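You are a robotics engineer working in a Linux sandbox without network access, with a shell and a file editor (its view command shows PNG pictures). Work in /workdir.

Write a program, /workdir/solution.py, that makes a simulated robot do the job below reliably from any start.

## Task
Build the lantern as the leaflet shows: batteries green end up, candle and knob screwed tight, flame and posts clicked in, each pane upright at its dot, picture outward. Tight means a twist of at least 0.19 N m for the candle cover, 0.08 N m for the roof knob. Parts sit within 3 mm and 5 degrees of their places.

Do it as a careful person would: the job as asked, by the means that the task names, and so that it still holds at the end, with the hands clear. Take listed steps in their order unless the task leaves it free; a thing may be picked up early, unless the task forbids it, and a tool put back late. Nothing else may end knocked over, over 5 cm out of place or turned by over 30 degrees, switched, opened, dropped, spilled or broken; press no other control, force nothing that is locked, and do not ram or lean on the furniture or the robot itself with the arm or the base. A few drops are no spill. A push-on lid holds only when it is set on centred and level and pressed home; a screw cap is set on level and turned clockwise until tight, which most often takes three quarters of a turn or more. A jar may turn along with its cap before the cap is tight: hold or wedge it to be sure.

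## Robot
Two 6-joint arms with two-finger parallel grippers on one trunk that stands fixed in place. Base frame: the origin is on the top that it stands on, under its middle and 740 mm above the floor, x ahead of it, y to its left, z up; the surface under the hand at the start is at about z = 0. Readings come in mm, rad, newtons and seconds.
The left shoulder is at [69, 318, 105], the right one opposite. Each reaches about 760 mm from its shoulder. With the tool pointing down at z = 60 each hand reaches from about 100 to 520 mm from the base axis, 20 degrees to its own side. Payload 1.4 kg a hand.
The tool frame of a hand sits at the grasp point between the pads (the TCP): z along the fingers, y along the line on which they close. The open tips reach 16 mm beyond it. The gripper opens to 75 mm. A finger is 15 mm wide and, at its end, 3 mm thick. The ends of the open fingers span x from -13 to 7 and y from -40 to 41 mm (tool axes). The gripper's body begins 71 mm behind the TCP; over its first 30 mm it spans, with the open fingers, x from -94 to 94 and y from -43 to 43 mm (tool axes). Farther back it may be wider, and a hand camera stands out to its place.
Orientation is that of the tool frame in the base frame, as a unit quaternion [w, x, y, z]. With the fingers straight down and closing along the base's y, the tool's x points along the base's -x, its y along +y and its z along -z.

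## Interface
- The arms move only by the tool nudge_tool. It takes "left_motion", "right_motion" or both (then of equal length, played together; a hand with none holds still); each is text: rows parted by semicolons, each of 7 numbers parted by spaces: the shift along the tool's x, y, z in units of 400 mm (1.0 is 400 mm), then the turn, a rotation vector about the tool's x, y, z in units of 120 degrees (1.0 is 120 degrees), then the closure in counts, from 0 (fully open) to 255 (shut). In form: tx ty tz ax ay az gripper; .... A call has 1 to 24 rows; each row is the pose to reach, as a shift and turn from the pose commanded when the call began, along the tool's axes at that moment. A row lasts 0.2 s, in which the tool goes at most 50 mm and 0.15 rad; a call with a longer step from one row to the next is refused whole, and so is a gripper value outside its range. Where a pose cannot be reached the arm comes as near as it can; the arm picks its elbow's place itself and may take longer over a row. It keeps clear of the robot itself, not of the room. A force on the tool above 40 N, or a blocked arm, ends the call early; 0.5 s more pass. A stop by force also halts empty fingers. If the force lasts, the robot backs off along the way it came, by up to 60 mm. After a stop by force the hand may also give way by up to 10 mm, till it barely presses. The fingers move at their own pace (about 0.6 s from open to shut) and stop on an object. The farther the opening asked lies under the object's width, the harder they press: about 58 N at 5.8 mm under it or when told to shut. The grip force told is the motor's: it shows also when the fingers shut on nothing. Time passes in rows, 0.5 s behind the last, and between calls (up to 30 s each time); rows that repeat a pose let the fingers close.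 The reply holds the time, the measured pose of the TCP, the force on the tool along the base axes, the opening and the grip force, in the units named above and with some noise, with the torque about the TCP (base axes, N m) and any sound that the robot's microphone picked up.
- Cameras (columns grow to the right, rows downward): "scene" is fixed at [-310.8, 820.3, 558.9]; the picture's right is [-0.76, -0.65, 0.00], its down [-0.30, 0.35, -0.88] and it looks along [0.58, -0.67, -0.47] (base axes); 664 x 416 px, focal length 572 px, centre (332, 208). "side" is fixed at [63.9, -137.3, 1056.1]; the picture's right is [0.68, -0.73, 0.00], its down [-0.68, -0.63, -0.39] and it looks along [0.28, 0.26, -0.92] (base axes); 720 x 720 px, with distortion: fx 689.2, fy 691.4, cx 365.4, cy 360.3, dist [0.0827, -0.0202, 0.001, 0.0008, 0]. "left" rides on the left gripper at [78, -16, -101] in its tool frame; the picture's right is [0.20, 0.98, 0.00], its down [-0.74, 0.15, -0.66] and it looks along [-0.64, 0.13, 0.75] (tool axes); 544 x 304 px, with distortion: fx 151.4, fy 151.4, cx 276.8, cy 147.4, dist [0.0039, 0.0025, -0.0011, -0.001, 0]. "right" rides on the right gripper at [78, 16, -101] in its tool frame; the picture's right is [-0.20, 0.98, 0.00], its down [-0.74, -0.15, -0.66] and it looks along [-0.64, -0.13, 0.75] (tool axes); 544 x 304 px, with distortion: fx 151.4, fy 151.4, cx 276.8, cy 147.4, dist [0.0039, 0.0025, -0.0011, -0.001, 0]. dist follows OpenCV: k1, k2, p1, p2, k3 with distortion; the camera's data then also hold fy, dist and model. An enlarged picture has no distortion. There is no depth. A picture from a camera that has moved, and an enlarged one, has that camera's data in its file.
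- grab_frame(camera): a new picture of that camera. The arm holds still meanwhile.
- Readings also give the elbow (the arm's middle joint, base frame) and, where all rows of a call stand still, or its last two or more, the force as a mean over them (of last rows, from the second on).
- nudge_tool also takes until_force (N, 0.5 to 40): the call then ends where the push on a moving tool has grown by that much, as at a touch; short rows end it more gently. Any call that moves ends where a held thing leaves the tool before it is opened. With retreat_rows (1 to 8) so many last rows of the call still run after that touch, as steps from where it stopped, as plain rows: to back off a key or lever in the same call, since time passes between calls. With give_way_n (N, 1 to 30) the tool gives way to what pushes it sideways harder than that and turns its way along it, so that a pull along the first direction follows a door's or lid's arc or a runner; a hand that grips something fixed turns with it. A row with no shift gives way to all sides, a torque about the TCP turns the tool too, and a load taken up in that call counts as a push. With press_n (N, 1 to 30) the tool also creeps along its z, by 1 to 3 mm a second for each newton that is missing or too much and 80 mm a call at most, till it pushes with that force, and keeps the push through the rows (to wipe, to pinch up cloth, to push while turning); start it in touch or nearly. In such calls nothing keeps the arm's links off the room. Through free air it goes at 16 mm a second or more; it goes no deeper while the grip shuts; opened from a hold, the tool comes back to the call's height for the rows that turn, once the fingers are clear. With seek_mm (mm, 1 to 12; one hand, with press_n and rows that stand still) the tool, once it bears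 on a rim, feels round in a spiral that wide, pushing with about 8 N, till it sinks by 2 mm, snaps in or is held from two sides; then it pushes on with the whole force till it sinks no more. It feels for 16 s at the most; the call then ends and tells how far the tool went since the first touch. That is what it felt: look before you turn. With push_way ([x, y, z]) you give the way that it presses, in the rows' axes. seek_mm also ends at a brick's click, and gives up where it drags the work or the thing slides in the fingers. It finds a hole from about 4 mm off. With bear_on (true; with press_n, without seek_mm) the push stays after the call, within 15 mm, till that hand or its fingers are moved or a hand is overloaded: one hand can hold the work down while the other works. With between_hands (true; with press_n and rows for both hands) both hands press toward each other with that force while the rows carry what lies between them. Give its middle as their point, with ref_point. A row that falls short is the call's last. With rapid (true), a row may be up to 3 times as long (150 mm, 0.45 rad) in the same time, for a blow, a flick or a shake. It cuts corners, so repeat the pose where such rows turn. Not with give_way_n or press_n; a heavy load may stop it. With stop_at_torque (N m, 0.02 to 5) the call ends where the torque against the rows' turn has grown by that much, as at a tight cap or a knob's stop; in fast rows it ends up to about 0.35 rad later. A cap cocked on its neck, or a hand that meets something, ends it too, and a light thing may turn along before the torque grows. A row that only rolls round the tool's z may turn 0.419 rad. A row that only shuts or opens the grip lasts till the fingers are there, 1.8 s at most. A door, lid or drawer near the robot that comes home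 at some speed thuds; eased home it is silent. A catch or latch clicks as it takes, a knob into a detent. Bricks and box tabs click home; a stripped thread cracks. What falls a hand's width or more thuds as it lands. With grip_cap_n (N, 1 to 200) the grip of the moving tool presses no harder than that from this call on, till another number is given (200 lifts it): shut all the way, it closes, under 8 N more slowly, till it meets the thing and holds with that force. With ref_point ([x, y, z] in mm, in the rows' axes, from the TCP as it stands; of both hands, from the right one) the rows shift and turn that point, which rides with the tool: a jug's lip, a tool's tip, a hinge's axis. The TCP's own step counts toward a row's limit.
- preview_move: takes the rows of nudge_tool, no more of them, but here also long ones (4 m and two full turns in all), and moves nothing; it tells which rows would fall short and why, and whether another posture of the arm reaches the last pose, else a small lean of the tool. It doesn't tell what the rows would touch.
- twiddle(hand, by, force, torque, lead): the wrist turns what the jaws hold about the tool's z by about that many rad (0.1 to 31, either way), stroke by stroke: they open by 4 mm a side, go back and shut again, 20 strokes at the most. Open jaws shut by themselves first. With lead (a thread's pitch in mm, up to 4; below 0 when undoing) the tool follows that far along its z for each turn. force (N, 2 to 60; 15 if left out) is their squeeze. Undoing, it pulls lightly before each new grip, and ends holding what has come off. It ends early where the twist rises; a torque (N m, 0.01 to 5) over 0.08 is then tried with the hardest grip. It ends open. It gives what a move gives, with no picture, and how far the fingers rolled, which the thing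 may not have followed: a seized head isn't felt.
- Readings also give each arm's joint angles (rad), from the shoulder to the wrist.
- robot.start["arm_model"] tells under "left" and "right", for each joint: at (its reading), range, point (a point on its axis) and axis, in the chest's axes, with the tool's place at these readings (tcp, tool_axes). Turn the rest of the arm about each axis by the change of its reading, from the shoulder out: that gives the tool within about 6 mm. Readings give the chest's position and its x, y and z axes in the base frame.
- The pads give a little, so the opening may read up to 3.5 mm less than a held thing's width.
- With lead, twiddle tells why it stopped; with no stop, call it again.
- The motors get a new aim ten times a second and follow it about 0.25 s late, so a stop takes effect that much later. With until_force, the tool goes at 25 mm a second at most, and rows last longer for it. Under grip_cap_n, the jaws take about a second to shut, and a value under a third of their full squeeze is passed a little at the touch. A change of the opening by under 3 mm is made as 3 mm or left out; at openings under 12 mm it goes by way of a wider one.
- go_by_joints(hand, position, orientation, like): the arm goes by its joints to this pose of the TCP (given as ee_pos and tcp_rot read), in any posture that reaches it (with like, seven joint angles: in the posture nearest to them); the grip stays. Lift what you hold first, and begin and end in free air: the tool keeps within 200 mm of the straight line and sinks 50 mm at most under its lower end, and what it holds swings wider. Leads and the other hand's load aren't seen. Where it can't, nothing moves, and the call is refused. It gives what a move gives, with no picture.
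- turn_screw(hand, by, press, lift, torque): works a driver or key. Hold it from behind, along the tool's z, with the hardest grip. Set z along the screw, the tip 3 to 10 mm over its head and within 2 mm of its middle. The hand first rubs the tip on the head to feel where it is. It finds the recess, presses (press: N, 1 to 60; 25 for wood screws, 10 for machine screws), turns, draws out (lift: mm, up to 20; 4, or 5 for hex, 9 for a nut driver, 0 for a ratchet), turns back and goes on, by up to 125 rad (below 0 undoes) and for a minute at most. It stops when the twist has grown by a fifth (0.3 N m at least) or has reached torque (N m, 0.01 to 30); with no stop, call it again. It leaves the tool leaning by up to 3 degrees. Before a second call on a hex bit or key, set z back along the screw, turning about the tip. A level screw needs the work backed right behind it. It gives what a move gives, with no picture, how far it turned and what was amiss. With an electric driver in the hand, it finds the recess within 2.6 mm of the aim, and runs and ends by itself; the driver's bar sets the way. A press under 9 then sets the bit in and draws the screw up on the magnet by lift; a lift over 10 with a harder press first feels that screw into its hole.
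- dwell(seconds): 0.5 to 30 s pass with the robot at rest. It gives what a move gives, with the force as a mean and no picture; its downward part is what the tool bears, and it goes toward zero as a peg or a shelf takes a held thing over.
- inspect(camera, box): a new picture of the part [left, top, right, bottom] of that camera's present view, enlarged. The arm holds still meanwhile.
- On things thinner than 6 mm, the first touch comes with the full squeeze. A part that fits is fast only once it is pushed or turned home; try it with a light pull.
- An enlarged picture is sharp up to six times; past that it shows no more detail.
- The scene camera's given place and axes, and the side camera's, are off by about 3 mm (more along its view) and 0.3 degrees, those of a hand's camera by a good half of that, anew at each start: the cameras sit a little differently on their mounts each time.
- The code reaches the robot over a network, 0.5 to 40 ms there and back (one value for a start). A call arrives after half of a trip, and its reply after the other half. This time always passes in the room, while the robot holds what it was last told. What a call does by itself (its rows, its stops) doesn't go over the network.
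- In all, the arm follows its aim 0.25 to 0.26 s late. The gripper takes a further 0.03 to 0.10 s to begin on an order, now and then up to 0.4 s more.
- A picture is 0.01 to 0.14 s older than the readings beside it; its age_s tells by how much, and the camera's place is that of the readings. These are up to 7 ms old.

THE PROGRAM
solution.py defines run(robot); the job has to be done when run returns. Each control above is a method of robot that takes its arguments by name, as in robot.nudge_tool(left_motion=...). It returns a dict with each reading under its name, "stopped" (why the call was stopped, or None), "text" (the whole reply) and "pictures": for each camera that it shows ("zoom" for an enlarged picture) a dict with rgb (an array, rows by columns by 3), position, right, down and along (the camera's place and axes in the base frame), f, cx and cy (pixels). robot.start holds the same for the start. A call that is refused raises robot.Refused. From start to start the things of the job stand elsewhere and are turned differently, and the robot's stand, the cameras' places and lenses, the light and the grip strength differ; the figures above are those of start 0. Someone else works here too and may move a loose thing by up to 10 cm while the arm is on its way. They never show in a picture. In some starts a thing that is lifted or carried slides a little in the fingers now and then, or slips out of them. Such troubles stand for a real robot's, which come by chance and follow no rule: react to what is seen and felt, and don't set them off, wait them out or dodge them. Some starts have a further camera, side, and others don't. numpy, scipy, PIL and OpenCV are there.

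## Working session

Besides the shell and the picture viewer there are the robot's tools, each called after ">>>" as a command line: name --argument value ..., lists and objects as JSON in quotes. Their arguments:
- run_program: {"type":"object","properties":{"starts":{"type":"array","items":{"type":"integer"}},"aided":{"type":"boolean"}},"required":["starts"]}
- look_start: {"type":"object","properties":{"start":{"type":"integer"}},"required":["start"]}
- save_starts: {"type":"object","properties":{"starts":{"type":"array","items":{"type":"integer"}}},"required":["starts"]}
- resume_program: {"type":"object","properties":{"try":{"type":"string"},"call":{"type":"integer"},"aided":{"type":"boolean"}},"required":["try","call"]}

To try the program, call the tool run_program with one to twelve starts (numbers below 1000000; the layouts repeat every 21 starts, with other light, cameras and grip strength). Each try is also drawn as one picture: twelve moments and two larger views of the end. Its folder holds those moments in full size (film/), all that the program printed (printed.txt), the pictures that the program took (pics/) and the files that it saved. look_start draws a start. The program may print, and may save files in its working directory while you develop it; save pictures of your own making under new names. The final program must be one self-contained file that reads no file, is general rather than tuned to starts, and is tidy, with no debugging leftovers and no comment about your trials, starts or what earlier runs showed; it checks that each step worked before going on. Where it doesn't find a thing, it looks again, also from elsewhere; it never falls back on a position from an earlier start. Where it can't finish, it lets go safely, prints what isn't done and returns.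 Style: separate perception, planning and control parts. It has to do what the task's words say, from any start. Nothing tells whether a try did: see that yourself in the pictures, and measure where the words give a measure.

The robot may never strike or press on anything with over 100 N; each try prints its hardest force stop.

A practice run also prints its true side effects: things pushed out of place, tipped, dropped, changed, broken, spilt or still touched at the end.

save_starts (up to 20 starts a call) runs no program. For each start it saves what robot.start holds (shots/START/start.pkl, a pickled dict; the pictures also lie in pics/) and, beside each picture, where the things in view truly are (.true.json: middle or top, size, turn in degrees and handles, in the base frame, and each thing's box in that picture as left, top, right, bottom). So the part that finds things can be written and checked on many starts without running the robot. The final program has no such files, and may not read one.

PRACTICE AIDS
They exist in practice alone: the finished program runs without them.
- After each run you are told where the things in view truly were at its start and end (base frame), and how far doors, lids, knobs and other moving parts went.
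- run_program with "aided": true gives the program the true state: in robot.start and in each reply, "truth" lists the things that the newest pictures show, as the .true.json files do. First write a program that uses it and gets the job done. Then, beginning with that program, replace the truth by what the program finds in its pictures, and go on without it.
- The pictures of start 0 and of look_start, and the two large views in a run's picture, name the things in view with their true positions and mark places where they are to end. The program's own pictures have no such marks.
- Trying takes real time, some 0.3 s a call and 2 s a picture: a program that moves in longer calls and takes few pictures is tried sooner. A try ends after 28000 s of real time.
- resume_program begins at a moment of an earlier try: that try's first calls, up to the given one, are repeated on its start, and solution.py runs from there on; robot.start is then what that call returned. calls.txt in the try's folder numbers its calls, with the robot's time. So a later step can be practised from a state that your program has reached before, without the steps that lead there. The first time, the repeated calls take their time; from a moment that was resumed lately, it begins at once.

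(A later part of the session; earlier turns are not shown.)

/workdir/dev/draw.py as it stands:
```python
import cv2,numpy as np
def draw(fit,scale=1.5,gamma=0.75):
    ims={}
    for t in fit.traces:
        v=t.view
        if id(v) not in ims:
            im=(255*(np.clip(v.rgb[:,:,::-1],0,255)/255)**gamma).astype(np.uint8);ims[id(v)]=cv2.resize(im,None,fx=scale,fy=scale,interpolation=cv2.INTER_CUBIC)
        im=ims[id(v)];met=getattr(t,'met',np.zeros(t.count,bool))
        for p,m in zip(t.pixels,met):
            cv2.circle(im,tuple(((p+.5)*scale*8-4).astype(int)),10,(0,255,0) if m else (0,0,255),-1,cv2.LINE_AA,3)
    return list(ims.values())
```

>>> run_program --starts '[238,240,241,242,243,244,245,246,247,248,249,250]'

```text
start 238: the program ran to its end; ended at 1124 s after 1197 calls; force stops 0; side effects: none; picture: runs/071_start238/film.png
truly, at the start (base frame, mm): lantern base middle [308.0, 174.0, 19.0], turned -94.0 degrees; battery middle [296.0, -211.0, 25.0], turned -179.0 degrees; battery middle [347.0, -24.0, 25.0], turned 177.0 degrees; battery middle [179.0, -92.0, 25.0], turned -75.0 degrees; giraffe pane middle [298.0, 388.0, 60.0], turned -100.0 degrees; fish pane middle [402.0, 491.0, 60.0], turned -100.0 degrees; flower pane middle [324.0, 505.0, 60.0], turned -100.0 degrees; butterfly pane middle [381.0, 373.0, 60.0], turned -100.0 degrees; top frame middle [454.0, -51.0, 22.0], turned -82.0 degrees; lantern roof middle [467.0, 152.0, 35.0], turned 93.0 degrees; candle cover middle [172.0, 204.0, 31.0], turned 91.0 degrees; flame tip middle [186.0, 30.0, 6.0], turned -24.0 degrees; lantern post middle [484.0, 512.0, 71.0], turned -87.0 degrees; lantern post middle [487.0, 460.0, 71.0], turned -87.0 degrees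; lantern post middle [490.0, 408.0, 71.0], turned -87.0 degrees; lantern post middle [493.0, 356.0, 71.0], turned -87.0 degrees
truly, at the end (base frame, mm): lantern base middle [292.0, 197.0, 19.0], turned -99.0 degrees; battery middle [290.0, 180.0, 49.0], turned -112.0 degrees; battery middle [295.0, 213.0, 49.0], turned -127.0 degrees; battery middle [292.0, 197.0, 49.0], turned -23.0 degrees; giraffe pane middle [245.0, 204.0, 79.0], turned -99.0 degrees; fish pane middle [285.0, 149.0, 79.0], turned -9.0 degrees; flower pane middle [339.0, 189.0, 79.0], turned 81.0 degrees; butterfly pane middle [300.0, 244.0, 79.0], turned 171.0 degrees; top frame middle [292.0, 197.0, 138.0], turned -99.0 degrees; lantern roof middle [292.0, 197.0, 170.0], turned 170.0 degrees; candle cover middle [292.0, 197.0, 55.0], turned -96.0 degrees; flame tip middle [292.0, 197.0, 96.0], turned -98.0 degrees; lantern post middle [252.0, 252.0, 77.0], turned -100.0 degrees; lantern post middle [347.0, 237.0, 77.0], turned -99.0 degrees; lantern post middle [332.0, 142.0, 77.0], turned -98.0 degrees; lantern post middle [237.0, 157.0, 77.0], turned -98.0 degrees
The candle cover stands still under a twist of 0.53 N m.
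The knob stands still under a twist of 0.35 N m.
The lantern is built.

start 240: the program ran to its end; ended at 1230 s after 1256 calls; force stops 0; side effects: none; picture: runs/071_start240/film.png
truly, at the start (base frame, mm): lantern base middle [195.0, -146.0, 19.0], turned 7.0 degrees; battery middle [333.0, -114.0, 25.0], turned -149.0 degrees; battery middle [321.0, -477.0, 25.0], turned 139.0 degrees; battery middle [328.0, -260.0, 25.0], turned -171.0 degrees; giraffe pane middle [275.0, 43.0, 60.0], turned -93.0 degrees; fish pane middle [366.0, 158.0, 60.0], turned -93.0 degrees; flower pane middle [286.0, 162.0, 60.0], turned -93.0 degrees; butterfly pane middle [359.0, 38.0, 60.0], turned -93.0 degrees; top frame middle [480.0, -454.0, 22.0], turned -81.0 degrees; lantern roof middle [449.0, -252.0, 35.0], turned -102.0 degrees; candle cover middle [252.0, -571.0, 31.0], turned 47.0 degrees; flame tip middle [361.0, -541.0, 6.0], turned -10.0 degrees; lantern post middle [520.0, 148.0, 71.0], turned -96.0 degrees; lantern post middle [514.0, 96.0, 71.0], turned -96.0 degrees; lantern post middle [509.0, 45.0, 71.0], turned -96.0 degrees; lantern post middle [503.0, -7.0, 71.0], turned -96.0 degrees
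truly, at the end (base frame, mm): lantern base middle [217.0, -143.0, 19.0], turned -36.0 degrees; battery middle [217.0, -143.0, 49.0], turned -171.0 degrees; battery middle [203.0, -133.0, 49.0], turned 134.0 degrees; battery middle [230.0, -153.0, 49.0], turned 134.0 degrees; giraffe pane middle [189.0, -182.0, 79.0], turned -36.0 degrees; fish pane middle [256.0, -171.0, 79.0], turned 54.0 degrees; flower pane middle [245.0, -104.0, 79.0], turned 144.0 degrees; butterfly pane middle [178.0, -114.0, 79.0], turned -126.0 degrees; top frame middle [217.0, -143.0, 138.0], turned -36.0 degrees; lantern roof middle [217.0, -143.0, 170.0], turned -37.0 degrees; candle cover middle [217.0, -143.0, 55.0], turned -63.0 degrees; flame tip middle [217.0, -143.0, 97.0], turned 112.0 degrees; lantern post middle [284.0, -132.0, 77.0], turned 144.0 degrees; lantern post middle [206.0, -76.0, 77.0], turned 144.0 degrees; lantern post middle [150.0, -154.0, 77.0], turned 145.0 degrees; lantern post middle [228.0, -210.0, 77.0], turned 143.0 degrees
The candle cover stands still under a twist of 0.51 N m.
The knob stands still under a twist of 0.39 N m.
The lantern is built.

start 241: the program ran to its end; ended at 1043 s after 1080 calls; force stops 0; side effects: none; picture: runs/071_start241/film.png
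truly, at the start (base frame, mm): lantern base middle [186.0, -12.0, 19.0], turned -103.0 degrees; battery middle [149.0, -326.0, 25.0], turned 96.0 degrees; battery middle [496.0, -132.0, 25.0], turned -93.0 degrees; battery middle [441.0, -140.0, 25.0], turned 171.0 degrees; giraffe pane middle [230.0, 178.0, 60.0], turned -96.0 degrees; fish pane middle [326.0, 288.0, 60.0], turned -96.0 degrees; flower pane middle [247.0, 297.0, 60.0], turned -96.0 degrees; butterfly pane middle [314.0, 169.0, 60.0], turned -96.0 degrees; top frame middle [377.0, -309.0, 22.0], turned -79.0 degrees; lantern roof middle [407.0, -5.0, 35.0], turned 54.0 degrees; candle cover middle [342.0, -156.0, 31.0], turned -54.0 degrees; flame tip middle [511.0, -199.0, 6.0], turned -173.0 degrees; lantern post middle [460.0, 292.0, 71.0], turned -102.0 degrees; lantern post middle [450.0, 241.0, 71.0], turned -102.0 degrees; lantern post middle [439.0, 190.0, 71.0], turned -102.0 degrees; lantern post middle [428.0, 139.0, 71.0], turned -102.0 degrees
truly, at the end (base frame, mm): lantern base middle [168.0, -12.0, 19.0], turned -66.0 degrees; battery middle [161.0, 3.0, 49.0], turned -108.0 degrees; battery middle [174.0, -27.0, 49.0], turned -37.0 degrees; battery middle [168.0, -12.0, 49.0], turned -119.0 degrees; giraffe pane middle [123.0, -31.0, 79.0], turned -66.0 degrees; fish pane middle [187.0, -56.0, 79.0], turned 24.0 degrees; flower pane middle [212.0, 7.0, 79.0], turned 114.0 degrees; butterfly pane middle [148.0, 32.0, 79.0], turned -157.0 degrees; top frame middle [168.0, -12.0, 138.0], turned -67.0 degrees; lantern roof middle [168.0, -12.0, 170.0], turned 22.0 degrees; candle cover middle [168.0, -12.0, 55.0], turned -164.0 degrees; flame tip middle [168.0, -12.0, 96.0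], turned 161.0 degrees; lantern post middle [105.0, 13.0, 77.0], turned -66.0 degrees; lantern post middle [143.0, -75.0, 77.0], turned -156.0 degrees; lantern post middle [231.0, -37.0, 77.0], turned -66.0 degrees; lantern post middle [193.0, 51.0, 77.0], turned -67.0 degrees
The candle cover stands still under a twist of 0.47 N m.
The knob stands still under a twist of 0.44 N m.
The lantern is built.

start 242: the program ran to its end; ended at 1013 s after 1090 calls; force stops 0; side effects: none; picture: runs/071_start242/film.png
truly, at the start (base frame, mm): lantern base middle [327.0, 105.0, 19.0], turned 88.0 degrees; battery middle [222.0, 204.0, 25.0], turned 179.0 degrees; battery middle [196.0, -79.0, 25.0], turned -158.0 degrees; battery middle [305.0, -149.0, 25.0], turned -101.0 degrees; giraffe pane middle [269.0, 354.0, 60.0], turned -71.0 degrees; fish pane middle [311.0, 495.0, 60.0], turned -71.0 degrees; flower pane middle [235.0, 469.0, 60.0], turned -71.0 degrees; butterfly pane middle [349.0, 381.0, 60.0], turned -71.0 degrees; top frame middle [430.0, -183.0, 22.0], turned -88.0 degrees; lantern roof middle [479.0, 55.0, 35.0], turned -90.0 degrees; candle cover middle [351.0, -50.0, 31.0], turned -98.0 degrees; flame tip middle [385.0, 223.0, 6.0], turned -53.0 degrees; lantern post middle [473.0, 371.0, 71.0], turned -86.0 degrees; lantern post middle [476.0, 320.0, 71.0], turned -86.0 degrees; lantern post middle [479.0, 268.0, 71.0], turned -86.0 degrees; lantern post middle [483.0, 216.0, 71.0], turned -86.0 degrees
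truly, at the end (base frame, mm): lantern base middle [290.0, 143.0, 19.0], turned 19.0 degrees; battery middle [275.0, 137.0, 49.0], turned 47.0 degrees; battery middle [291.0, 143.0, 49.0], turned 177.0 degrees; giraffe pane middle [306.0, 97.0, 79.0], turned 19.0 degrees; fish pane middle [336.0, 158.0, 79.0], turned 109.0 degrees; flower pane middle [275.0, 189.0, 79.0], turned -161.0 degrees; butterfly pane middle [245.0, 127.0, 79.0], turned -71.0 degrees; top frame middle [290.0, 143.0, 138.0], turned -72.0 degrees; lantern roof middle [290.0, 143.0, 170.0], turned -163.0 degrees; candle cover middle [290.0, 143.0, 55.0], turned 26.0 degrees; flame tip middle [290.0, 143.0, 96.0], turned -162.0 degrees; lantern post middle [320.0, 204.0, 77.0], turned -161.0 degrees; lantern post middle [351.0, 113.0, 77.0], turned -161.0 degrees; lantern post middle [229.0, 173.0, 77.0], turned -161.0 degrees; lantern post middle [260.0, 82.0, 77.0], turned -161.0 degrees; roof knob middle [290.0, 143.0, 208.0], turned -113.0 degrees
The candle cover stands still under a twist of 0.45 N m.
The knob stands still under a twist of 0.45 N m.
The lantern is built.

start 243: the program ran to its end; ended at 1105 s after 1151 calls; force stops 0; side effects: none; picture: runs/071_start243/film.png
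truly, at the start (base frame, mm): lantern base middle [230.0, 118.0, 19.0], turned 176.0 degrees; battery middle [337.0, -151.0, 25.0], turned 71.0 degrees; battery middle [467.0, 160.0, 25.0], turned 2.0 degrees; battery middle [166.0, -34.0, 25.0], turned 24.0 degrees; giraffe pane middle [193.0, 290.0, 60.0], turned -88.0 degrees; fish pane middle [274.0, 413.0, 60.0], turned -88.0 degrees; flower pane middle [194.0, 410.0, 60.0], turned -88.0 degrees; butterfly pane middle [278.0, 293.0, 60.0], turned -88.0 degrees; top frame middle [447.0, -187.0, 22.0], turned -60.0 degrees; lantern roof middle [479.0, 55.0, 35.0], turned -90.0 degrees; candle cover middle [125.0, -103.0, 31.0], turned 8.0 degrees; flame tip middle [367.0, 43.0, 6.0], turned -156.0 degrees; lantern post middle [409.0, 507.0, 71.0], turned -89.0 degrees; lantern post middle [410.0, 455.0, 71.0], turned -89.0 degrees; lantern post middle [410.0, 403.0, 71.0], turned -89.0 degrees; lantern post middle [411.0, 359.0, 72.0], turned -89.0 degrees
truly, at the end (base frame, mm): lantern base middle [238.0, 119.0, 19.0], turned -14.0 degrees; battery middle [254.0, 114.0, 49.0], turned -65.0 degrees; battery middle [222.0, 123.0, 49.0], turned -167.0 degrees; battery middle [238.0, 119.0, 49.0], turned -140.0 degrees; giraffe pane middle [226.0, 72.0, 79.0], turned -14.0 degrees; fish pane middle [285.0, 106.0, 79.0], turned 76.0 degrees; flower pane middle [250.0, 165.0, 79.0], turned 166.0 degrees; butterfly pane middle [191.0, 130.0, 79.0], turned -104.0 degrees; top frame middle [238.0, 119.0, 138.0], turned -15.0 degrees; lantern roof middle [238.0, 119.0, 170.0], turned 164.0 degrees; candle cover middle [238.0, 119.0, 55.0], turned 22.0 degrees; flame tip middle [238.0, 119.0, 97.0], turned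 106.0 degrees; lantern post middle [180.0, 84.0, 77.0], turned 75.0 degrees; lantern post middle [204.0, 177.0, 77.0], turned 76.0 degrees; lantern post middle [297.0, 153.0, 77.0], turned 76.0 degrees; lantern post middle [273.0, 60.0, 77.0], turned 75.0 degrees
The candle cover stands still under a twist of 0.49 N m.
The knob stands still under a twist of 0.46 N m.
The lantern is built.

start 244: the program ran to its end; ended at 1184 s after 1664 calls; force stops 0; side effects: none; picture: runs/071_start244/film.png
truly, at the start (base frame, mm): lantern base middle [236.0, 214.0, 19.0], turned -90.0 degrees; battery middle [47.0, -68.0, 25.0], turned 154.0 degrees; battery middle [82.0, -73.0, 25.0], turned 91.0 degrees; battery middle [305.0, 115.0, 25.0], turned 82.0 degrees; giraffe pane middle [256.0, 389.0, 60.0], turned -64.0 degrees; fish pane middle [278.0, 534.0, 60.0], turned -64.0 degrees; flower pane middle [207.0, 498.0, 60.0], turned -64.0 degrees; butterfly pane middle [331.0, 426.0, 60.0], turned -64.0 degrees; top frame middle [371.0, -89.0, 22.0], turned -83.0 degrees; lantern roof middle [411.0, 125.0, 35.0], turned -82.0 degrees; candle cover middle [104.0, 73.0, 31.0], turned -58.0 degrees; flame tip middle [409.0, 7.0, 6.0], turned 21.0 degrees; lantern post middle [427.0, 481.0, 71.0], turned -85.0 degrees; lantern post middle [431.0, 429.0, 71.0], turned -85.0 degrees; lantern post middle [436.0, 377.0, 71.0], turned -85.0 degrees; lantern post middle [440.0, 325.0, 71.0], turned -85.0 degrees
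truly, at the end (base frame, mm): lantern base middle [235.0, 213.0, 19.0], turned -111.0 degrees; battery middle [230.0, 198.0, 49.0], turned 89.0 degrees; battery middle [242.0, 229.0, 49.0], turned -5.0 degrees; battery middle [235.0, 213.0, 49.0], turned 60.0 degrees; giraffe pane middle [261.0, 392.0, 59.0], turned -64.0 degrees; fish pane middle [279.0, 534.0, 60.0], turned -64.0 degrees; flower pane middle [207.0, 499.0, 60.0], turned -64.0 degrees; butterfly pane middle [332.0, 426.0, 60.0], turned -64.0 degrees; top frame middle [371.0, -89.0, 22.0], turned -83.0 degrees; lantern roof middle [411.0, 125.0, 35.0], turned -82.0 degrees; candle cover middle [235.0, 213.0, 55.0], turned 147.0 degrees; lantern post middle [228.0, 339.0, 29.0], turned -12.0 degrees; lantern post middle [298.0, 241.0, 77.0], turned -112.0 degrees; lantern post middle [263.0, 151.0, 77.0], turned -111.0 degrees; lantern post middle [173.0, 186.0, 77.0], turned -111.0 degrees; roof knob middle [152.0, -37.0, 12.0], turned 54.0 degrees
The candle cover stands still under a twist of 0.44 N m.
Another go at the post 4: the post is not where it was expected.
Another go at the post 4: the post is not to be found.
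Another go at the post 4: the post is not where it was expected.
Another go at the post 4: the post is not to be found.
Another go at the post 4: the post is not where it was expected.
Another go at the post 4: the post cannot be brought to its seat from where it is.
Another go at the post 4: the post is not to be found.
Another go at the post 4: the post is not where it was expected.
Another go at the post 4: the post is not to be found.
Another go at the post 4: the post is not where it was expected.
Another go at the post 4: the post is not to be found.
Not done: post 4 and the steps after it (the post is not where it was expected).

start 245: the program ran to its end; ended at 1132 s after 1205 calls; force stops 0; side effects: none; picture: runs/071_start245/film.png
truly, at the start (base frame, mm): lantern base middle [225.0, 174.0, 19.0], turned -84.0 degrees; battery middle [452.0, 305.0, 25.0], turned 111.0 degrees; battery middle [75.0, -156.0, 25.0], turned 177.0 degrees; battery middle [56.0, 146.0, 25.0], turned -65.0 degrees; giraffe pane middle [193.0, 347.0, 60.0], turned -84.0 degrees; fish pane middle [264.0, 475.0, 60.0], turned -84.0 degrees; flower pane middle [185.0, 466.0, 60.0], turned -84.0 degrees; butterfly pane middle [277.0, 356.0, 60.0], turned -84.0 degrees; top frame middle [399.0, -128.0, 22.0], turned -76.0 degrees; lantern roof middle [417.0, 162.0, 35.0], turned 80.0 degrees; candle cover middle [320.0, 20.0, 31.0], turned -75.0 degrees; flame tip middle [146.0, -86.0, 6.0], turned 56.0 degrees; lantern post middle [364.0, 510.0, 71.0], turned -85.0 degrees; lantern post middle [369.0, 459.0, 71.0], turned -85.0 degrees; lantern post middle [373.0, 407.0, 71.0], turned -85.0 degrees; lantern post middle [377.0, 355.0, 71.0],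 turned -85.0 degrees
truly, at the end (base frame, mm): lantern base middle [242.0, 183.0, 19.0], turned -150.0 degrees; battery middle [242.0, 183.0, 49.0], turned -7.0 degrees; battery middle [228.0, 174.0, 49.0], turned 163.0 degrees; battery middle [257.0, 191.0, 49.0], turned -154.0 degrees; giraffe pane middle [217.0, 225.0, 79.0], turned -149.0 degrees; fish pane middle [200.0, 159.0, 79.0], turned -59.0 degrees; flower pane middle [266.0, 141.0, 79.0], turned 30.0 degrees; butterfly pane middle [283.0, 207.0, 79.0], turned 120.0 degrees; top frame middle [242.0, 183.0, 138.0], turned -60.0 degrees; lantern roof middle [242.0, 183.0, 170.0], turned 119.0 degrees; candle cover middle [242.0, 183.0, 55.0], turned 48.0 degrees; flame tip middle [242.0, 183.0, 97.0], turned 135.0 degrees; lantern post middle [259.0, 249.0, 77.0], turned -151.0 degrees; lantern post middle [307.0, 166.0, 77.0], turned -150.0 degrees; lantern post middle [225.0, 117.0, 77.0], turned -150.0 degrees; lantern post middle [176.0, 200.0, 77.0], turned -150.0 degrees
The candle cover stands still under a twist of 0.46 N m.
Another go at the flame: the flame cannot be brought over its seat.
The knob stands still under a twist of 0.47 N m.
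The lantern is built.

start 246: the program ran to its end; ended at 1064 s after 1144 calls; force stops 0; side effects: none; picture: runs/071_start246/film.png
truly, at the start (base frame, mm): lantern base middle [292.0, -66.0, 19.0], turned -82.0 degrees; battery middle [186.0, -44.0, 25.0], turned 56.0 degrees; battery middle [128.0, -321.0, 25.0], turned 118.0 degrees; battery middle [406.0, -243.0, 25.0], turned -41.0 degrees; giraffe pane middle [188.0, 114.0, 60.0], turned -88.0 degrees; fish pane middle [267.0, 237.0, 60.0], turned -88.0 degrees; flower pane middle [187.0, 234.0, 60.0], turned -88.0 degrees; butterfly pane middle [272.0, 117.0, 60.0], turned -88.0 degrees; top frame middle [495.0, -358.0, 22.0], turned -96.0 degrees; lantern roof middle [471.0, -85.0, 35.0], turned -5.0 degrees; candle cover middle [464.0, -242.0, 31.0], turned -94.0 degrees; flame tip middle [376.0, -285.0, 6.0], turned 170.0 degrees; lantern post middle [471.0, 195.0, 71.0], turned -103.0 degrees; lantern post middle [460.0, 144.0, 71.0], turned -103.0 degrees; lantern post middle [449.0, 94.0, 71.0], turned -103.0 degrees; lantern post middle [437.0, 43.0, 71.0], turned -103.0 degrees
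truly, at the end (base frame, mm): lantern base middle [276.0, -60.0, 19.0], turned 30.0 degrees; battery middle [275.0, -60.0, 49.0], turned 149.0 degrees; battery middle [290.0, -52.0, 49.0], turned -165.0 degrees; battery middle [261.0, -69.0, 49.0], turned 169.0 degrees; giraffe pane middle [300.0, -101.0, 79.0], turned 30.0 degrees; fish pane middle [317.0, -36.0, 79.0], turned 120.0 degrees; flower pane middle [251.0, -19.0, 79.0], turned -150.0 degrees; butterfly pane middle [234.0, -84.0, 79.0], turned -60.0 degrees; top frame middle [275.0, -60.0, 138.0], turned -60.0 degrees; lantern roof middle [275.0, -60.0, 170.0], turned -61.0 degrees; candle cover middle [276.0, -60.0, 55.0], turned -125.0 degrees; flame tip middle [276.0, -60.0, 96.0], turned -45.0 degrees; lantern post middle [341.0, -78.0, 77.0], turned -60.0 degrees; lantern post middle [210.0, -43.0, 77.0], turned 30.0 degrees; lantern post middle [258.0, -126.0, 77.0], turned -60.0 degrees; lantern post middle [293.0, 5.0, 77.0], turned -59.0 degrees
The candle cover stands still under a twist of 0.45 N m.
The knob stands still under a twist of 0.32 N m.
The lantern is built.

start 247: the program ran to its end; ended at 1364 s after 2093 calls; force stops 0; side effects: none; picture: runs/071_start247/film.png
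truly, at the start (base frame, mm): lantern base middle [322.0, 164.0, 19.0], turned -93.0 degrees; battery middle [179.0, 200.0, 25.0], turned 152.0 degrees; battery middle [127.0, 3.0, 25.0], turned -159.0 degrees; battery middle [200.0, 92.0, 25.0], turned 157.0 degrees; giraffe pane middle [233.0, 397.0, 60.0], turned -110.0 degrees; fish pane middle [353.0, 482.0, 60.0], turned -110.0 degrees; flower pane middle [278.0, 509.0, 60.0], turned -110.0 degrees; butterfly pane middle [313.0, 369.0, 60.0], turned -110.0 degrees; top frame middle [472.0, -82.0, 22.0], turned -96.0 degrees; lantern roof middle [479.0, 105.0, 35.0], turned -90.0 degrees; candle cover middle [340.0, 44.0, 31.0], turned -95.0 degrees; flame tip middle [359.0, -41.0, 6.0], turned 90.0 degrees; lantern post middle [508.0, 551.0, 71.0], turned -98.0 degrees; lantern post middle [501.0, 499.0, 71.0], turned -98.0 degrees; lantern post middle [493.0, 448.0, 71.0], turned -98.0 degrees; lantern post middle [486.0, 396.0, 71.0], turned -98.0 degrees
truly, at the end (base frame, mm): lantern base middle [305.0, 182.0, 19.0], turned -15.0 degrees; battery middle [289.0, 186.0, 49.0], turned 167.0 degrees; battery middle [305.0, 182.0, 49.0], turned -38.0 degrees; battery middle [321.0, 177.0, 49.0], turned -156.0 degrees; giraffe pane middle [293.0, 135.0, 79.0], turned -14.0 degrees; fish pane middle [352.0, 169.0, 79.0], turned 75.0 degrees; flower pane middle [278.0, 509.0, 59.0], turned -110.0 degrees; butterfly pane middle [313.0, 369.0, 60.0], turned -110.0 degrees; top frame middle [472.0, -82.0, 22.0], turned -96.0 degrees; lantern roof middle [479.0, 105.0, 35.0], turned -90.0 degrees; candle cover middle [305.0, 182.0, 55.0], turned 160.0 degrees; flame tip middle [305.0, 182.0, 96.0], turned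 -18.0 degrees; lantern post middle [246.0, 148.0, 77.0], turned -17.0 degrees; lantern post middle [271.0, 240.0, 77.0], turned -16.0 degrees; lantern post middle [364.0, 216.0, 77.0], turned -14.0 degrees; lantern post middle [339.0, 123.0, 77.0], turned -15.0 degrees
Another go at the candle cover: the candle cover is not where it was expected.
Another go at the candle cover: the candle cover is not to be found.
Another go at the candle cover: the candle cover is not where it was expected.
Another go at the candle cover: the candle cover is not to be found.
Another go at the candle cover: the candle cover is not where it was expected.
Another go at the candle cover: the candle cover is not to be found.
Another go at the candle cover: the candle cover is not where it was expected.
Another go at the candle cover: the candle cover is not to be found.
Another go at the candle cover: the candle cover is not where it was expected.
The candle cover stands still under a twist of 0.41 N m.
Another go at the flower pane: the flower pane is not where it was expected.
Another go at the flower pane: the pane rack is not to be found.
Another go at the flower pane: the pane rack is not where it was expected.
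Another go at the flower pane: the flower pane is not where it was expected.
Another go at the flower pane: the pane rack is not to be found.
Another go at the flower pane: the pane rack is not where it was expected.
Another go at the flower pane: the flower pane is not where it was expected.
Another go at the flower pane: the flower pane has fallen and cannot be taken up.
Another go at the flower pane: the flower pane is not where it was expected.
Another go at the flower pane: the flower pane has fallen and cannot be taken up.
Another go at the flower pane: the flower pane is not where it was expected.
Not done: flower pane and the steps after it (the flower pane has fallen and cannot be taken up).

start 248: the program ran to its end; ended at 1109 s after 1186 calls; force stops 0; side effects: none; picture: runs/071_start248/film.png
truly, at the start (base frame, mm): lantern base middle [307.0, -181.0, 19.0], turned 178.0 degrees; battery middle [466.0, -164.0, 25.0], turned -97.0 degrees; battery middle [470.0, -94.0, 25.0], turned 32.0 degrees; battery middle [287.0, -67.0, 25.0], turned -88.0 degrees; giraffe pane middle [242.0, 15.0, 60.0], turned -66.0 degrees; fish pane middle [270.0, 159.0, 60.0], turned -66.0 degrees; flower pane middle [197.0, 127.0, 60.0], turned -66.0 degrees; butterfly pane middle [319.0, 50.0, 60.0], turned -66.0 degrees; top frame middle [474.0, -472.0, 22.0], turned -110.0 degrees; lantern roof middle [473.0, -270.0, 35.0], turned -80.0 degrees; candle cover middle [187.0, -542.0, 31.0], turned 32.0 degrees; flame tip middle [253.0, -580.0, 6.0], turned -130.0 degrees; lantern post middle [466.0, 217.0, 71.0], turned -111.0 degrees; lantern post middle [448.0, 168.0, 71.0], turned -111.0 degrees; lantern post middle [430.0, 119.0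, 71.0], turned -111.0 degrees; lantern post middle [411.0, 71.0, 71.0], turned -111.0 degrees
truly, at the end (base frame, mm): lantern base middle [204.0, -140.0, 19.0], turned 12.0 degrees; battery middle [205.0, -141.0, 49.0], turned 110.0 degrees; battery middle [221.0, -137.0, 49.0], turned -150.0 degrees; battery middle [188.0, -144.0, 49.0], turned 120.0 degrees; giraffe pane middle [215.0, -188.0, 79.0], turned 12.0 degrees; fish pane middle [251.0, -131.0, 79.0], turned 102.0 degrees; flower pane middle [195.0, -93.0, 79.0], turned -168.0 degrees; butterfly pane middle [157.0, -150.0, 79.0], turned -78.0 degrees; top frame middle [204.0, -140.0, 138.0], turned -79.0 degrees; lantern roof middle [204.0, -140.0, 170.0], turned -80.0 degrees; candle cover middle [204.0, -140.0, 55.0], turned 132.0 degrees; flame tip middle [204.0, -140.0, 97.0], turned 11.0 degrees; lantern post middle [167.0, -197.0, 77.0], turned 100.0 degrees; lantern post middle [261.0, -178.0, 77.0], turned 11.0 degrees; lantern post middle [148.0, -103.0, 77.0], turned 11.0 degrees; lantern post middle [242.0, -84.0, 77.0], turned 12.0 degrees
The candle cover stands still under a twist of 0.56 N m.
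The knob stands still under a twist of 0.41 N m.
The lantern is built.

start 249: the program ran to its end; ended at 1192 s after 1277 calls; force stops 0; side effects: none; picture: runs/071_start249/film.png
truly, at the start (base frame, mm): lantern base middle [187.0, 144.0, 19.0], turned 7.0 degrees; battery middle [363.0, 238.0, 25.0], turned 73.0 degrees; battery middle [239.0, 30.0, 25.0], turned 128.0 degrees; battery middle [287.0, -265.0, 25.0], turned 109.0 degrees; giraffe pane middle [294.0, 325.0, 60.0], turned -67.0 degrees; fish pane middle [324.0, 468.0, 60.0], turned -67.0 degrees; flower pane middle [251.0, 437.0, 60.0], turned -67.0 degrees; butterfly pane middle [371.0, 358.0, 60.0], turned -67.0 degrees; top frame middle [453.0, -170.0, 22.0], turned -93.0 degrees; lantern roof middle [479.0, 55.0, 35.0], turned -90.0 degrees; candle cover middle [364.0, -32.0, 31.0], turned 170.0 degrees; flame tip middle [315.0, 95.0, 6.0], turned 178.0 degrees; lantern post middle [500.0, 457.0, 71.0], turned -90.0 degrees; lantern post middle [500.0, 405.0, 71.0], turned -90.0 degrees; lantern post middle [501.0, 353.0, 71.0], turned -90.0 degrees; lantern post middle [501.0, 301.0, 71.0], turned -90.0 degrees
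truly, at the end (base frame, mm): lantern base middle [223.0, 111.0, 19.0], turned 0.0 degrees; battery middle [222.0, 111.0, 49.0], turned 25.0 degrees; battery middle [206.0, 112.0, 49.0], turned 175.0 degrees; battery middle [240.0, 111.0, 49.0], turned 106.0 degrees; giraffe pane middle [223.0, 63.0, 79.0], turned 0.0 degrees; fish pane middle [270.0, 111.0, 79.0], turned 90.0 degrees; flower pane middle [223.0, 159.0, 79.0], turned 180.0 degrees; butterfly pane middle [174.0, 111.0, 79.0], turned -90.0 degrees; top frame middle [223.0, 111.0, 138.0], turned -91.0 degrees; lantern roof middle [223.0, 111.0, 170.0], turned 178.0 degrees; candle cover middle [223.0, 111.0, 55.0], turned 3.0 degrees; flame tip middle [223.0, 111.0, 97.0], turned -180.0 degrees; lantern post middle [174.0, 63.0, 77.0], turned 179.0 degrees; lantern post middle [175.0, 159.0, 77.0], turned -89.0 degrees; lantern post middle [271.0, 159.0, 77.0], turned -91.0 degrees; lantern post middle [270.0, 63.0, 77.0], turned -90.0 degrees
The candle cover stands still under a twist of 0.51 N m.
Another go at the flame: the flame cannot be brought over its seat.
The knob stands still under a twist of 0.47 N m.
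The lantern is built.

start 250: the program ran to its end; ended at 1199 s after 1370 calls; force stops 0; side effects: none; picture: runs/071_start250/film.png
truly, at the start (base frame, mm): lantern base middle [198.0, 24.0, 19.0], turned -100.0 degrees; battery middle [523.0, -340.0, 25.0], turned 94.0 degrees; battery middle [182.0, 167.0, 25.0], turned -68.0 degrees; battery middle [363.0, 19.0, 25.0], turned 108.0 degrees; giraffe pane middle [236.0, 223.0, 60.0], turned -90.0 degrees; fish pane middle [320.0, 343.0, 60.0], turned -90.0 degrees; flower pane middle [240.0, 343.0, 60.0], turned -90.0 degrees; butterfly pane middle [320.0, 223.0, 60.0], turned -90.0 degrees; top frame middle [450.0, -241.0, 22.0], turned -88.0 degrees; lantern roof middle [467.0, -63.0, 35.0], turned -84.0 degrees; candle cover middle [349.0, -120.0, 31.0], turned -90.0 degrees; flame tip middle [270.0, -221.0, 22.0], turned 101.0 degrees; lantern post middle [441.0, 366.0, 71.0], turned -72.0 degrees; lantern post middle [457.0, 316.0, 71.0], turned -72.0 degrees; lantern post middle [473.0, 267.0, 71.0], turned -72.0 degrees; lantern post middle [489.0, 217.0, 71.0], turned -72.0 degrees
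truly, at the end (base frame, mm): lantern base middle [184.0, 25.0, 19.0], turned -13.0 degrees; battery middle [168.0, 29.0, 49.0], turned -83.0 degrees; battery middle [201.0, 21.0, 49.0], turned 39.0 degrees; battery middle [184.0, 25.0, 49.0], turned -158.0 degrees; giraffe pane middle [174.0, -22.0, 79.0], turned -13.0 degrees; fish pane middle [231.0, 14.0, 79.0], turned 77.0 degrees; flower pane middle [195.0, 71.0, 79.0], turned 167.0 degrees; butterfly pane middle [138.0, 35.0, 79.0], turned -103.0 degrees; top frame middle [184.0, 25.0, 138.0], turned -14.0 degrees; lantern roof middle [184.0, 25.0, 170.0], turned -15.0 degrees; flame tip middle [184.0, 25.0, 96.0], turned -167.0 degrees; lantern post middle [220.0, -33.0, 77.0], turned -103.0 degrees; lantern post middle [242.0, 61.0, 77.0], turned -104.0 degrees; lantern post middle [148.0, 82.0, 77.0], turned -13.0 degrees; lantern post middle [127.0, -11.0, 77.0], turned -103.0 degrees; roof knob middle [184.0, 25.0, 208.0], turned -91.0 degrees
Another go at the third battery: the battery does not go in.
The candle cover stands still under a twist of 0.53 N m.
Another go at the roof: the roof is not where it was expected.
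The knob stands still under a twist of 0.41 N m.
The lantern is built.
```

```bash
cd /workdir && ls dev; cat dev/harness.py | cut -c1-220
```

```text
__pycache__
aided.py
around.py
big.py
build.sh
cache
cal1.pkl
cal1.py
cal2.py
cal3.py
cal4.py
cal5.py
draw.py
drop.py
drops.txt
ed.py
endviews.py
exp_batt.py
exp_cover.py
exp_fric.py
exp_fric2.py
exp_job.py
exp_screw.py
exp_self.py
exp_survey.py
fa.py
falls.py
fb.py
final.py
final_047.py
final_062.py
final_066.py
final_071.py
final_solution.py
fr.py
grip1.py
harness.py
k0.py
knobs.py
lg
lib.py
ls
lt
pics.py
prof.py
pv.py
reach.py
readout.py
rec.py
refine.py
refs.pkl
refs_old.pkl
replay.py
replay2.py
replay3.py
replay4.py
res.py
resume.txt
scene.py
shapes.py
sheet.py
src_ctx13
src_ctx14
src_ctx15
src_ctx16
sv.py
t1.py
t2.py
t3.py
t4.py
t5.py
t6.py
t7.py
tf.py
tg.py
tp.py
truth.py
vb.py
vz.py
whole.py
why.py
"""dev: logging wrappers, checkpoints"""
import os,pickle,time,sys,copy
import numpy as np,cv2
import lib
from draw import draw
np.set_printoptions(precision=2,suppress=True,linewidth=220)
LOG=open('log.txt','a');T0=time.time()
def log(*a):
    print(*a,file=LOG);LOG.flush()
class Wrap:
    calls=0;sim=0
    def __init__(s,r,n=0): s.r=r;s.start=r.start;s.Refused=r.Refused;Wrap.calls=n;s.truth=None
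    def __getattr__(s,name):
        f=getattr(s.r,name)
        def g(**k):
            Wrap.calls+=1
            out=f(**k)
            if out.get('truth'): s.truth=out['truth']
            if 'time_s' in out: Wrap.sim=out['time_s']
            if name not in('inspect','grab_frame'):
                h=k.get('hand') or ('left' if 'left_motion' in k else 'right');rows=k.get(h+'_motion','').count(';')+1
                txt=' | '.join(l for l in out['text'].split('\n') if l.strip() and not l.startswith(('stops so far','left_','right_','time_s','chest','left joints','right joints')))
                log(f"  c{Wrap.calls} t{Wrap.sim:.1f} {name} {h} rows{rows}",{a:b for a,b in k.items() if a not in('left_motion','right_motion','hand','position','orientation')} or '','pos',out[h+'_ee_pos'],'F',out[h+'_f
            return out
        return g
lib.trace=lambda *a:log('    ',*[np.array(x) if isinstance(x,tuple) else x for x in a])
KEEP=[];SAVE={'views':False,'pics':True}
_fit=lib.Eyes.fit;_study=lib.Eyes.study;N=[0];FITS=[]
def fit(self,view,things):
    f,K=_fit(self,view,things);FITS.append((f,list(things)));return f,K
def study(self,view,things,*a,**k):
    FITS.clear();out=_study(self,view,things,*a,**k)
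    if FITS:
        N[0]+=1;f,th=FITS[-1];name=f'{Wrap.calls:04d}_{N[0]:03d}'
        log(f'  v{name} {view.camera} f{view.focal[0]:.0f}',' '.join(f'{t.kind.name}:{s:.2f}' for t,s in out.items()),'n',FITS[0][0].counts,'chi %.1f'%(f.x@f.x))
        if SAVE['pics']:
            os.makedirs('dbg',exist_ok=True);ims=[draw(g,1.3)[0] for g in([FITS[0][0]])];cv2.imwrite(f'dbg/{name}.jpg',ims[0])
        if SAVE['views']:
            os.makedirs('views',exist_ok=True);f,th=FITS[0];v=copy.copy(view);v.rgb=v.rgb.astype(np.uint8)
            pickle.dump((v,[(t.kind.name,T,s,c,sc) for t,T,s,c,sc in zip(th,f.places(f.x),f.support,f.counts,f.screens(f.x))]),open(f'views/{name}.pkl','wb'))
    return out
lib.Eyes.fit=fit;lib.Eyes.study=study

# ---- checkpoints
import io
def _kinds():
    K={k.name:k for k in vars(lib).values() if isinstance(k,lib.Kind)};K.update({k.name:k for k in lib.PANES.values()})
    K.update({f'finger{s}':k for s,k in lib.FINGER_KINDS.items()});return K
class _P(pickle.Pickler):
    def persistent_id(s,o):
        if isinstance(o,lib.Kind): return next(n for n,k in s.K.items() if k is o)
        if isinstance(o,Wrap): return '#robot'
class _U(pickle.Unpickler):
    def persistent_load(s,n): return s.robot if n=='#robot' else s.K[n]
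def checkpoint(state,label):
    os.makedirs('cp',exist_ok=True)
    with open(f'cp/{Wrap.calls}.pkl','wb') as f:
        p=_P(f);p.K=_kinds();p.dump(state)
    log(f'=== CP {Wrap.calls} t{Wrap.sim:.0f} real{time.time()-T0:.0f} cpu{time.process_time():.0f} {label}')
def load(path,robot=None):
    u=_U(open(path,'rb'));u.K=_kinds();u.robot=robot;return u.load()
def resumed(robot):
    """state from dev/resume.txt ('run call') if this is a resumed try"""
    if robot.start.get('time_s',1)==0: return None
    run,call=open('/workdir/dev/resume.txt').read().split()[:2];Wrap.calls=int(call)
    log('RESUMED',run,call);return load(f'/workdir/runs/{run}/cp/{call}.pkl',robot)
_play=lib.Arms.play
def play(self,hand,aims,*a,**k):
    out=_play(self,hand,aims,*a,**k);F=lib.arm_foot(hand)
    LAG.append((hand,self.aim[hand]-self.belief.q[hand]));return out
LAG=[];lib.Arms.play=play
```

View /workdir/runs/071_start244/film.png

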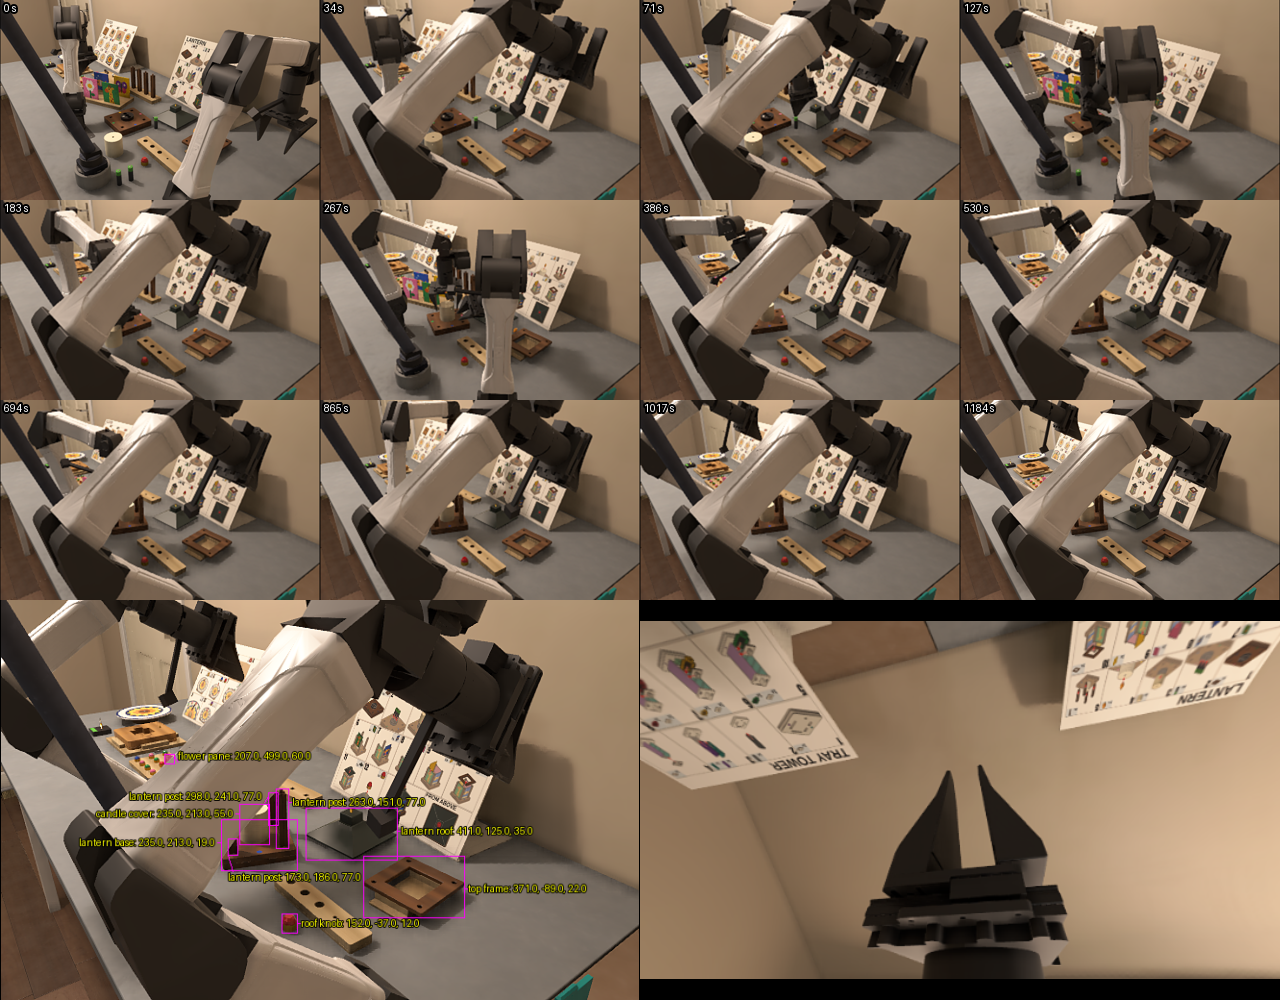

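View /workdir/runs/071_start247/film.png

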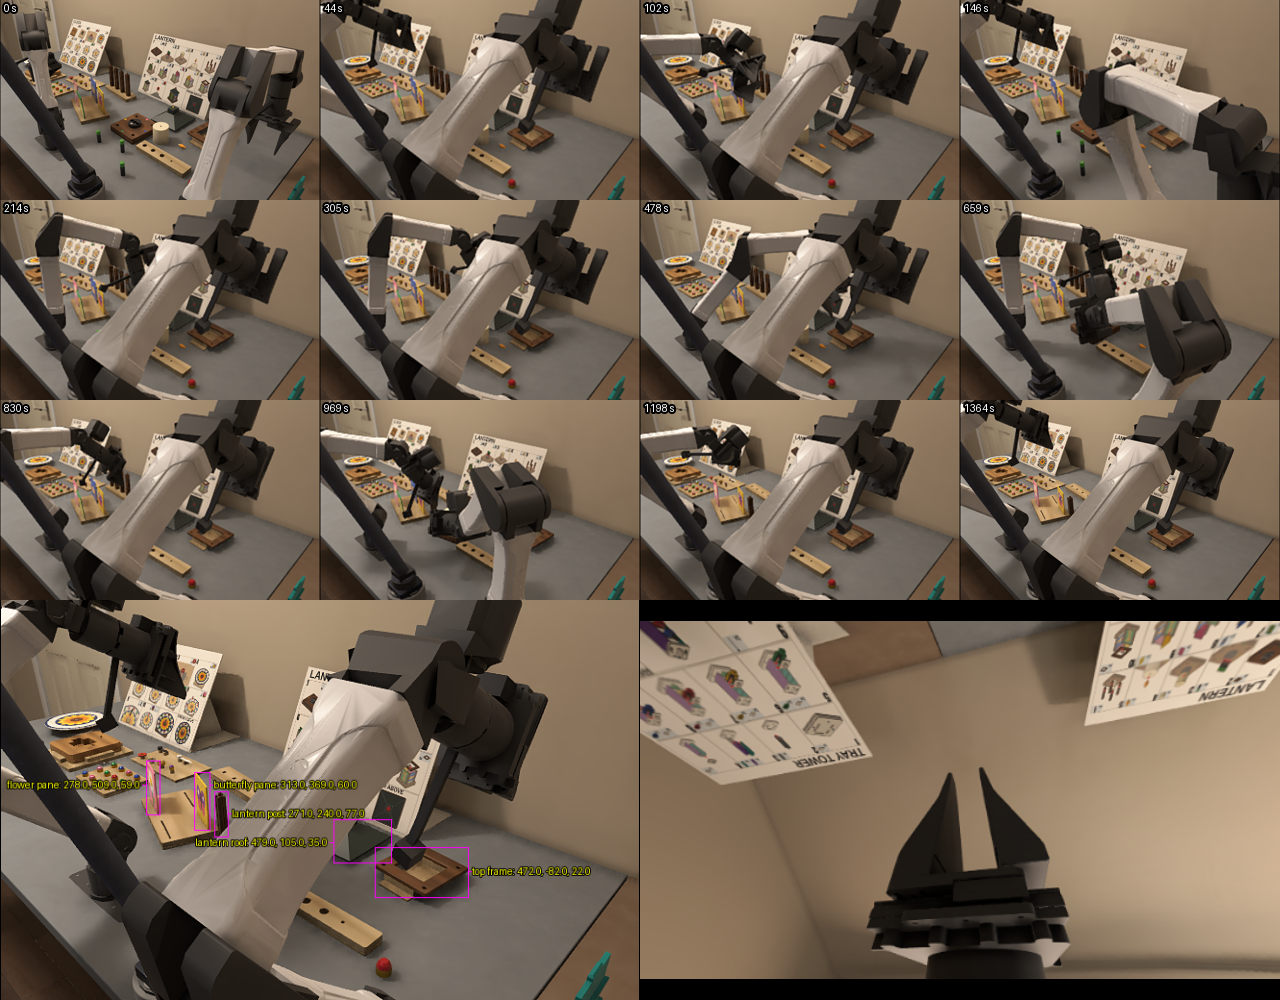

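```bash
cd /workdir && cat dev/why.py | head -30; head -3 runs/071_start244/calls.txt | cut -c1-200; awk '{print $1,$2,$3,$4,$5}' runs/071_start244/calls.txt | awk '/inspect/{n++;next}{if(n>=9)print "panorama before",$0;n=0}' | sed -n 8,22p;  awk '{print $1,$2,$3,$4,$5}' runs/071_start247/calls.txt | awk '/inspect/{n++;next}{if(n>=9)printf "%s ",$1;n=0}'
```

```text
import sys;sys.path.insert(0,'/workdir/dev')
import tp
from tp import *
np.set_printoptions(precision=2,suppress=True,linewidth=200)
def parts(b,h,room,Q):
    c,r=arm_balls(room.foot,Q[None],room.tool_balls);c=c[0];fixed=4
    out={'self':room.own_gap(Q[None])[0],'table':(c[:-fixed,2]-r[:-fixed]).min(),'mate':(cdist(c[:-fixed],room.mate[0])-room.mate[1]-r[:-fixed,None]).min()-10}
    for n,T,s in [(f'fix{i}',np.eye(4),s) for i,s in enumerate(b.fixtures)]+[(t.kind.name,b.frame(t),s) for t in b.things for s in t.kind.shape.solids]:
        d=s.distance(apply(inverse(T),c[:-fixed]))-r[:-fixed];k=d.argmin()
        if d[k]<out.get(n,99): out[n]=d[k]
    return {k:round(float(v),1) for k,v in out.items() if v<3}
def hook(j,th,seat):
    b=j.belief;T=b.frame(th);k=th.kind
    old=k.tilts;k.tilts=range(-140,141,5)
    sk=SKEWS
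    for h in HANDS:
      for other in (REST,):
        room=Room(b,h,open_for(th.kind),other=other);tools=gripping(th.kind,T,sk);sh=tools.shape[:2];tools=tools.reshape(-1,4,4);lift=hover_for(th.kind,T,tools)
        Q=postures(room.foot,tools);U=eased_postures(room.foot,raised(room.foot,tools,lift),room.error);sl=np.minimum(room.slack(Q),room.slack(U)+.03)
        g0,g1=room.clearance(np.nan_to_num(Q)),room.clearance(np.nan_to_num(U));gap=np.minimum(g0,g1+3);score=np.minimum((sl-.05)*60,gap-1.5)
        for i in np.argsort(-score)[:5]:
            l,g=np.unravel_index(i,sh)
            if score[i]>-12: print(' ',h,other[0],f'lik{l} hold{g//len(k.tilts)} tilt{k.tilts[g%len(k.tilts)]} slack{sl[i]:.2f} gap{g0[i]:.1f} {g1[i]:.1f}',Q[i],parts(b,h,room,Q[i]),parts(b,h,room,U[i]))
    k.tilts=old
tp.HOOK=hook
for s in sys.argv[1:]: tp.one(int(s))
1 0.8 s go_by_joints
2 4.3 s nudge_tool
3 5.1 s go_by_joints
panorama before 92 55.7 s nudge_tool 
panorama before 102 59.0 s nudge_tool 
panorama before 112 65.3 s nudge_tool 
panorama before 600 530.5 s nudge_tool 
panorama before 611 536.2 s nudge_tool 
panorama before 630 548.5 s nudge_tool 
panorama before 641 554.9 s nudge_tool 
panorama before 652 560.2 s nudge_tool 
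panorama before 663 566.0 s nudge_tool 
panorama before 674 569.1 s nudge_tool 
panorama before 685 578.9 s nudge_tool 
panorama before 706 590.3 s nudge_tool 
panorama before 717 599.3 s nudge_tool 
panorama before 728 607.6 s nudge_tool 
panorama before 739 613.2 s nudge_tool 
16 27 38 48 58 71 82 93 103 113 133 145 156 168 179 191 203 214 226 238 249 260 271 282 407 418 439 450 461 472 483 494 505 516 527 539 550 561 572 583 594 605 616 627 638 659 670 681 692 703 714 725 736 747 758 769 790 801 812 823 834 845 856 867 878 889 900 911 922 933 944 955 967 978 989 1000 1011 1022 1033 1044 1055 1066 1077 1087 1098 1109 1120 1604 1615 1626 1637 1648 1659 1670 1681 1692 1703 1715 1726 1736 1747 1758 1770 1780 1792 1816 1827 1838 1849 1860 1871 1882 1893 1904 1916 1927 1938 1949 1960 1971 1982 1993 2005 2029 2040 2051 2062 2073 2084 
```

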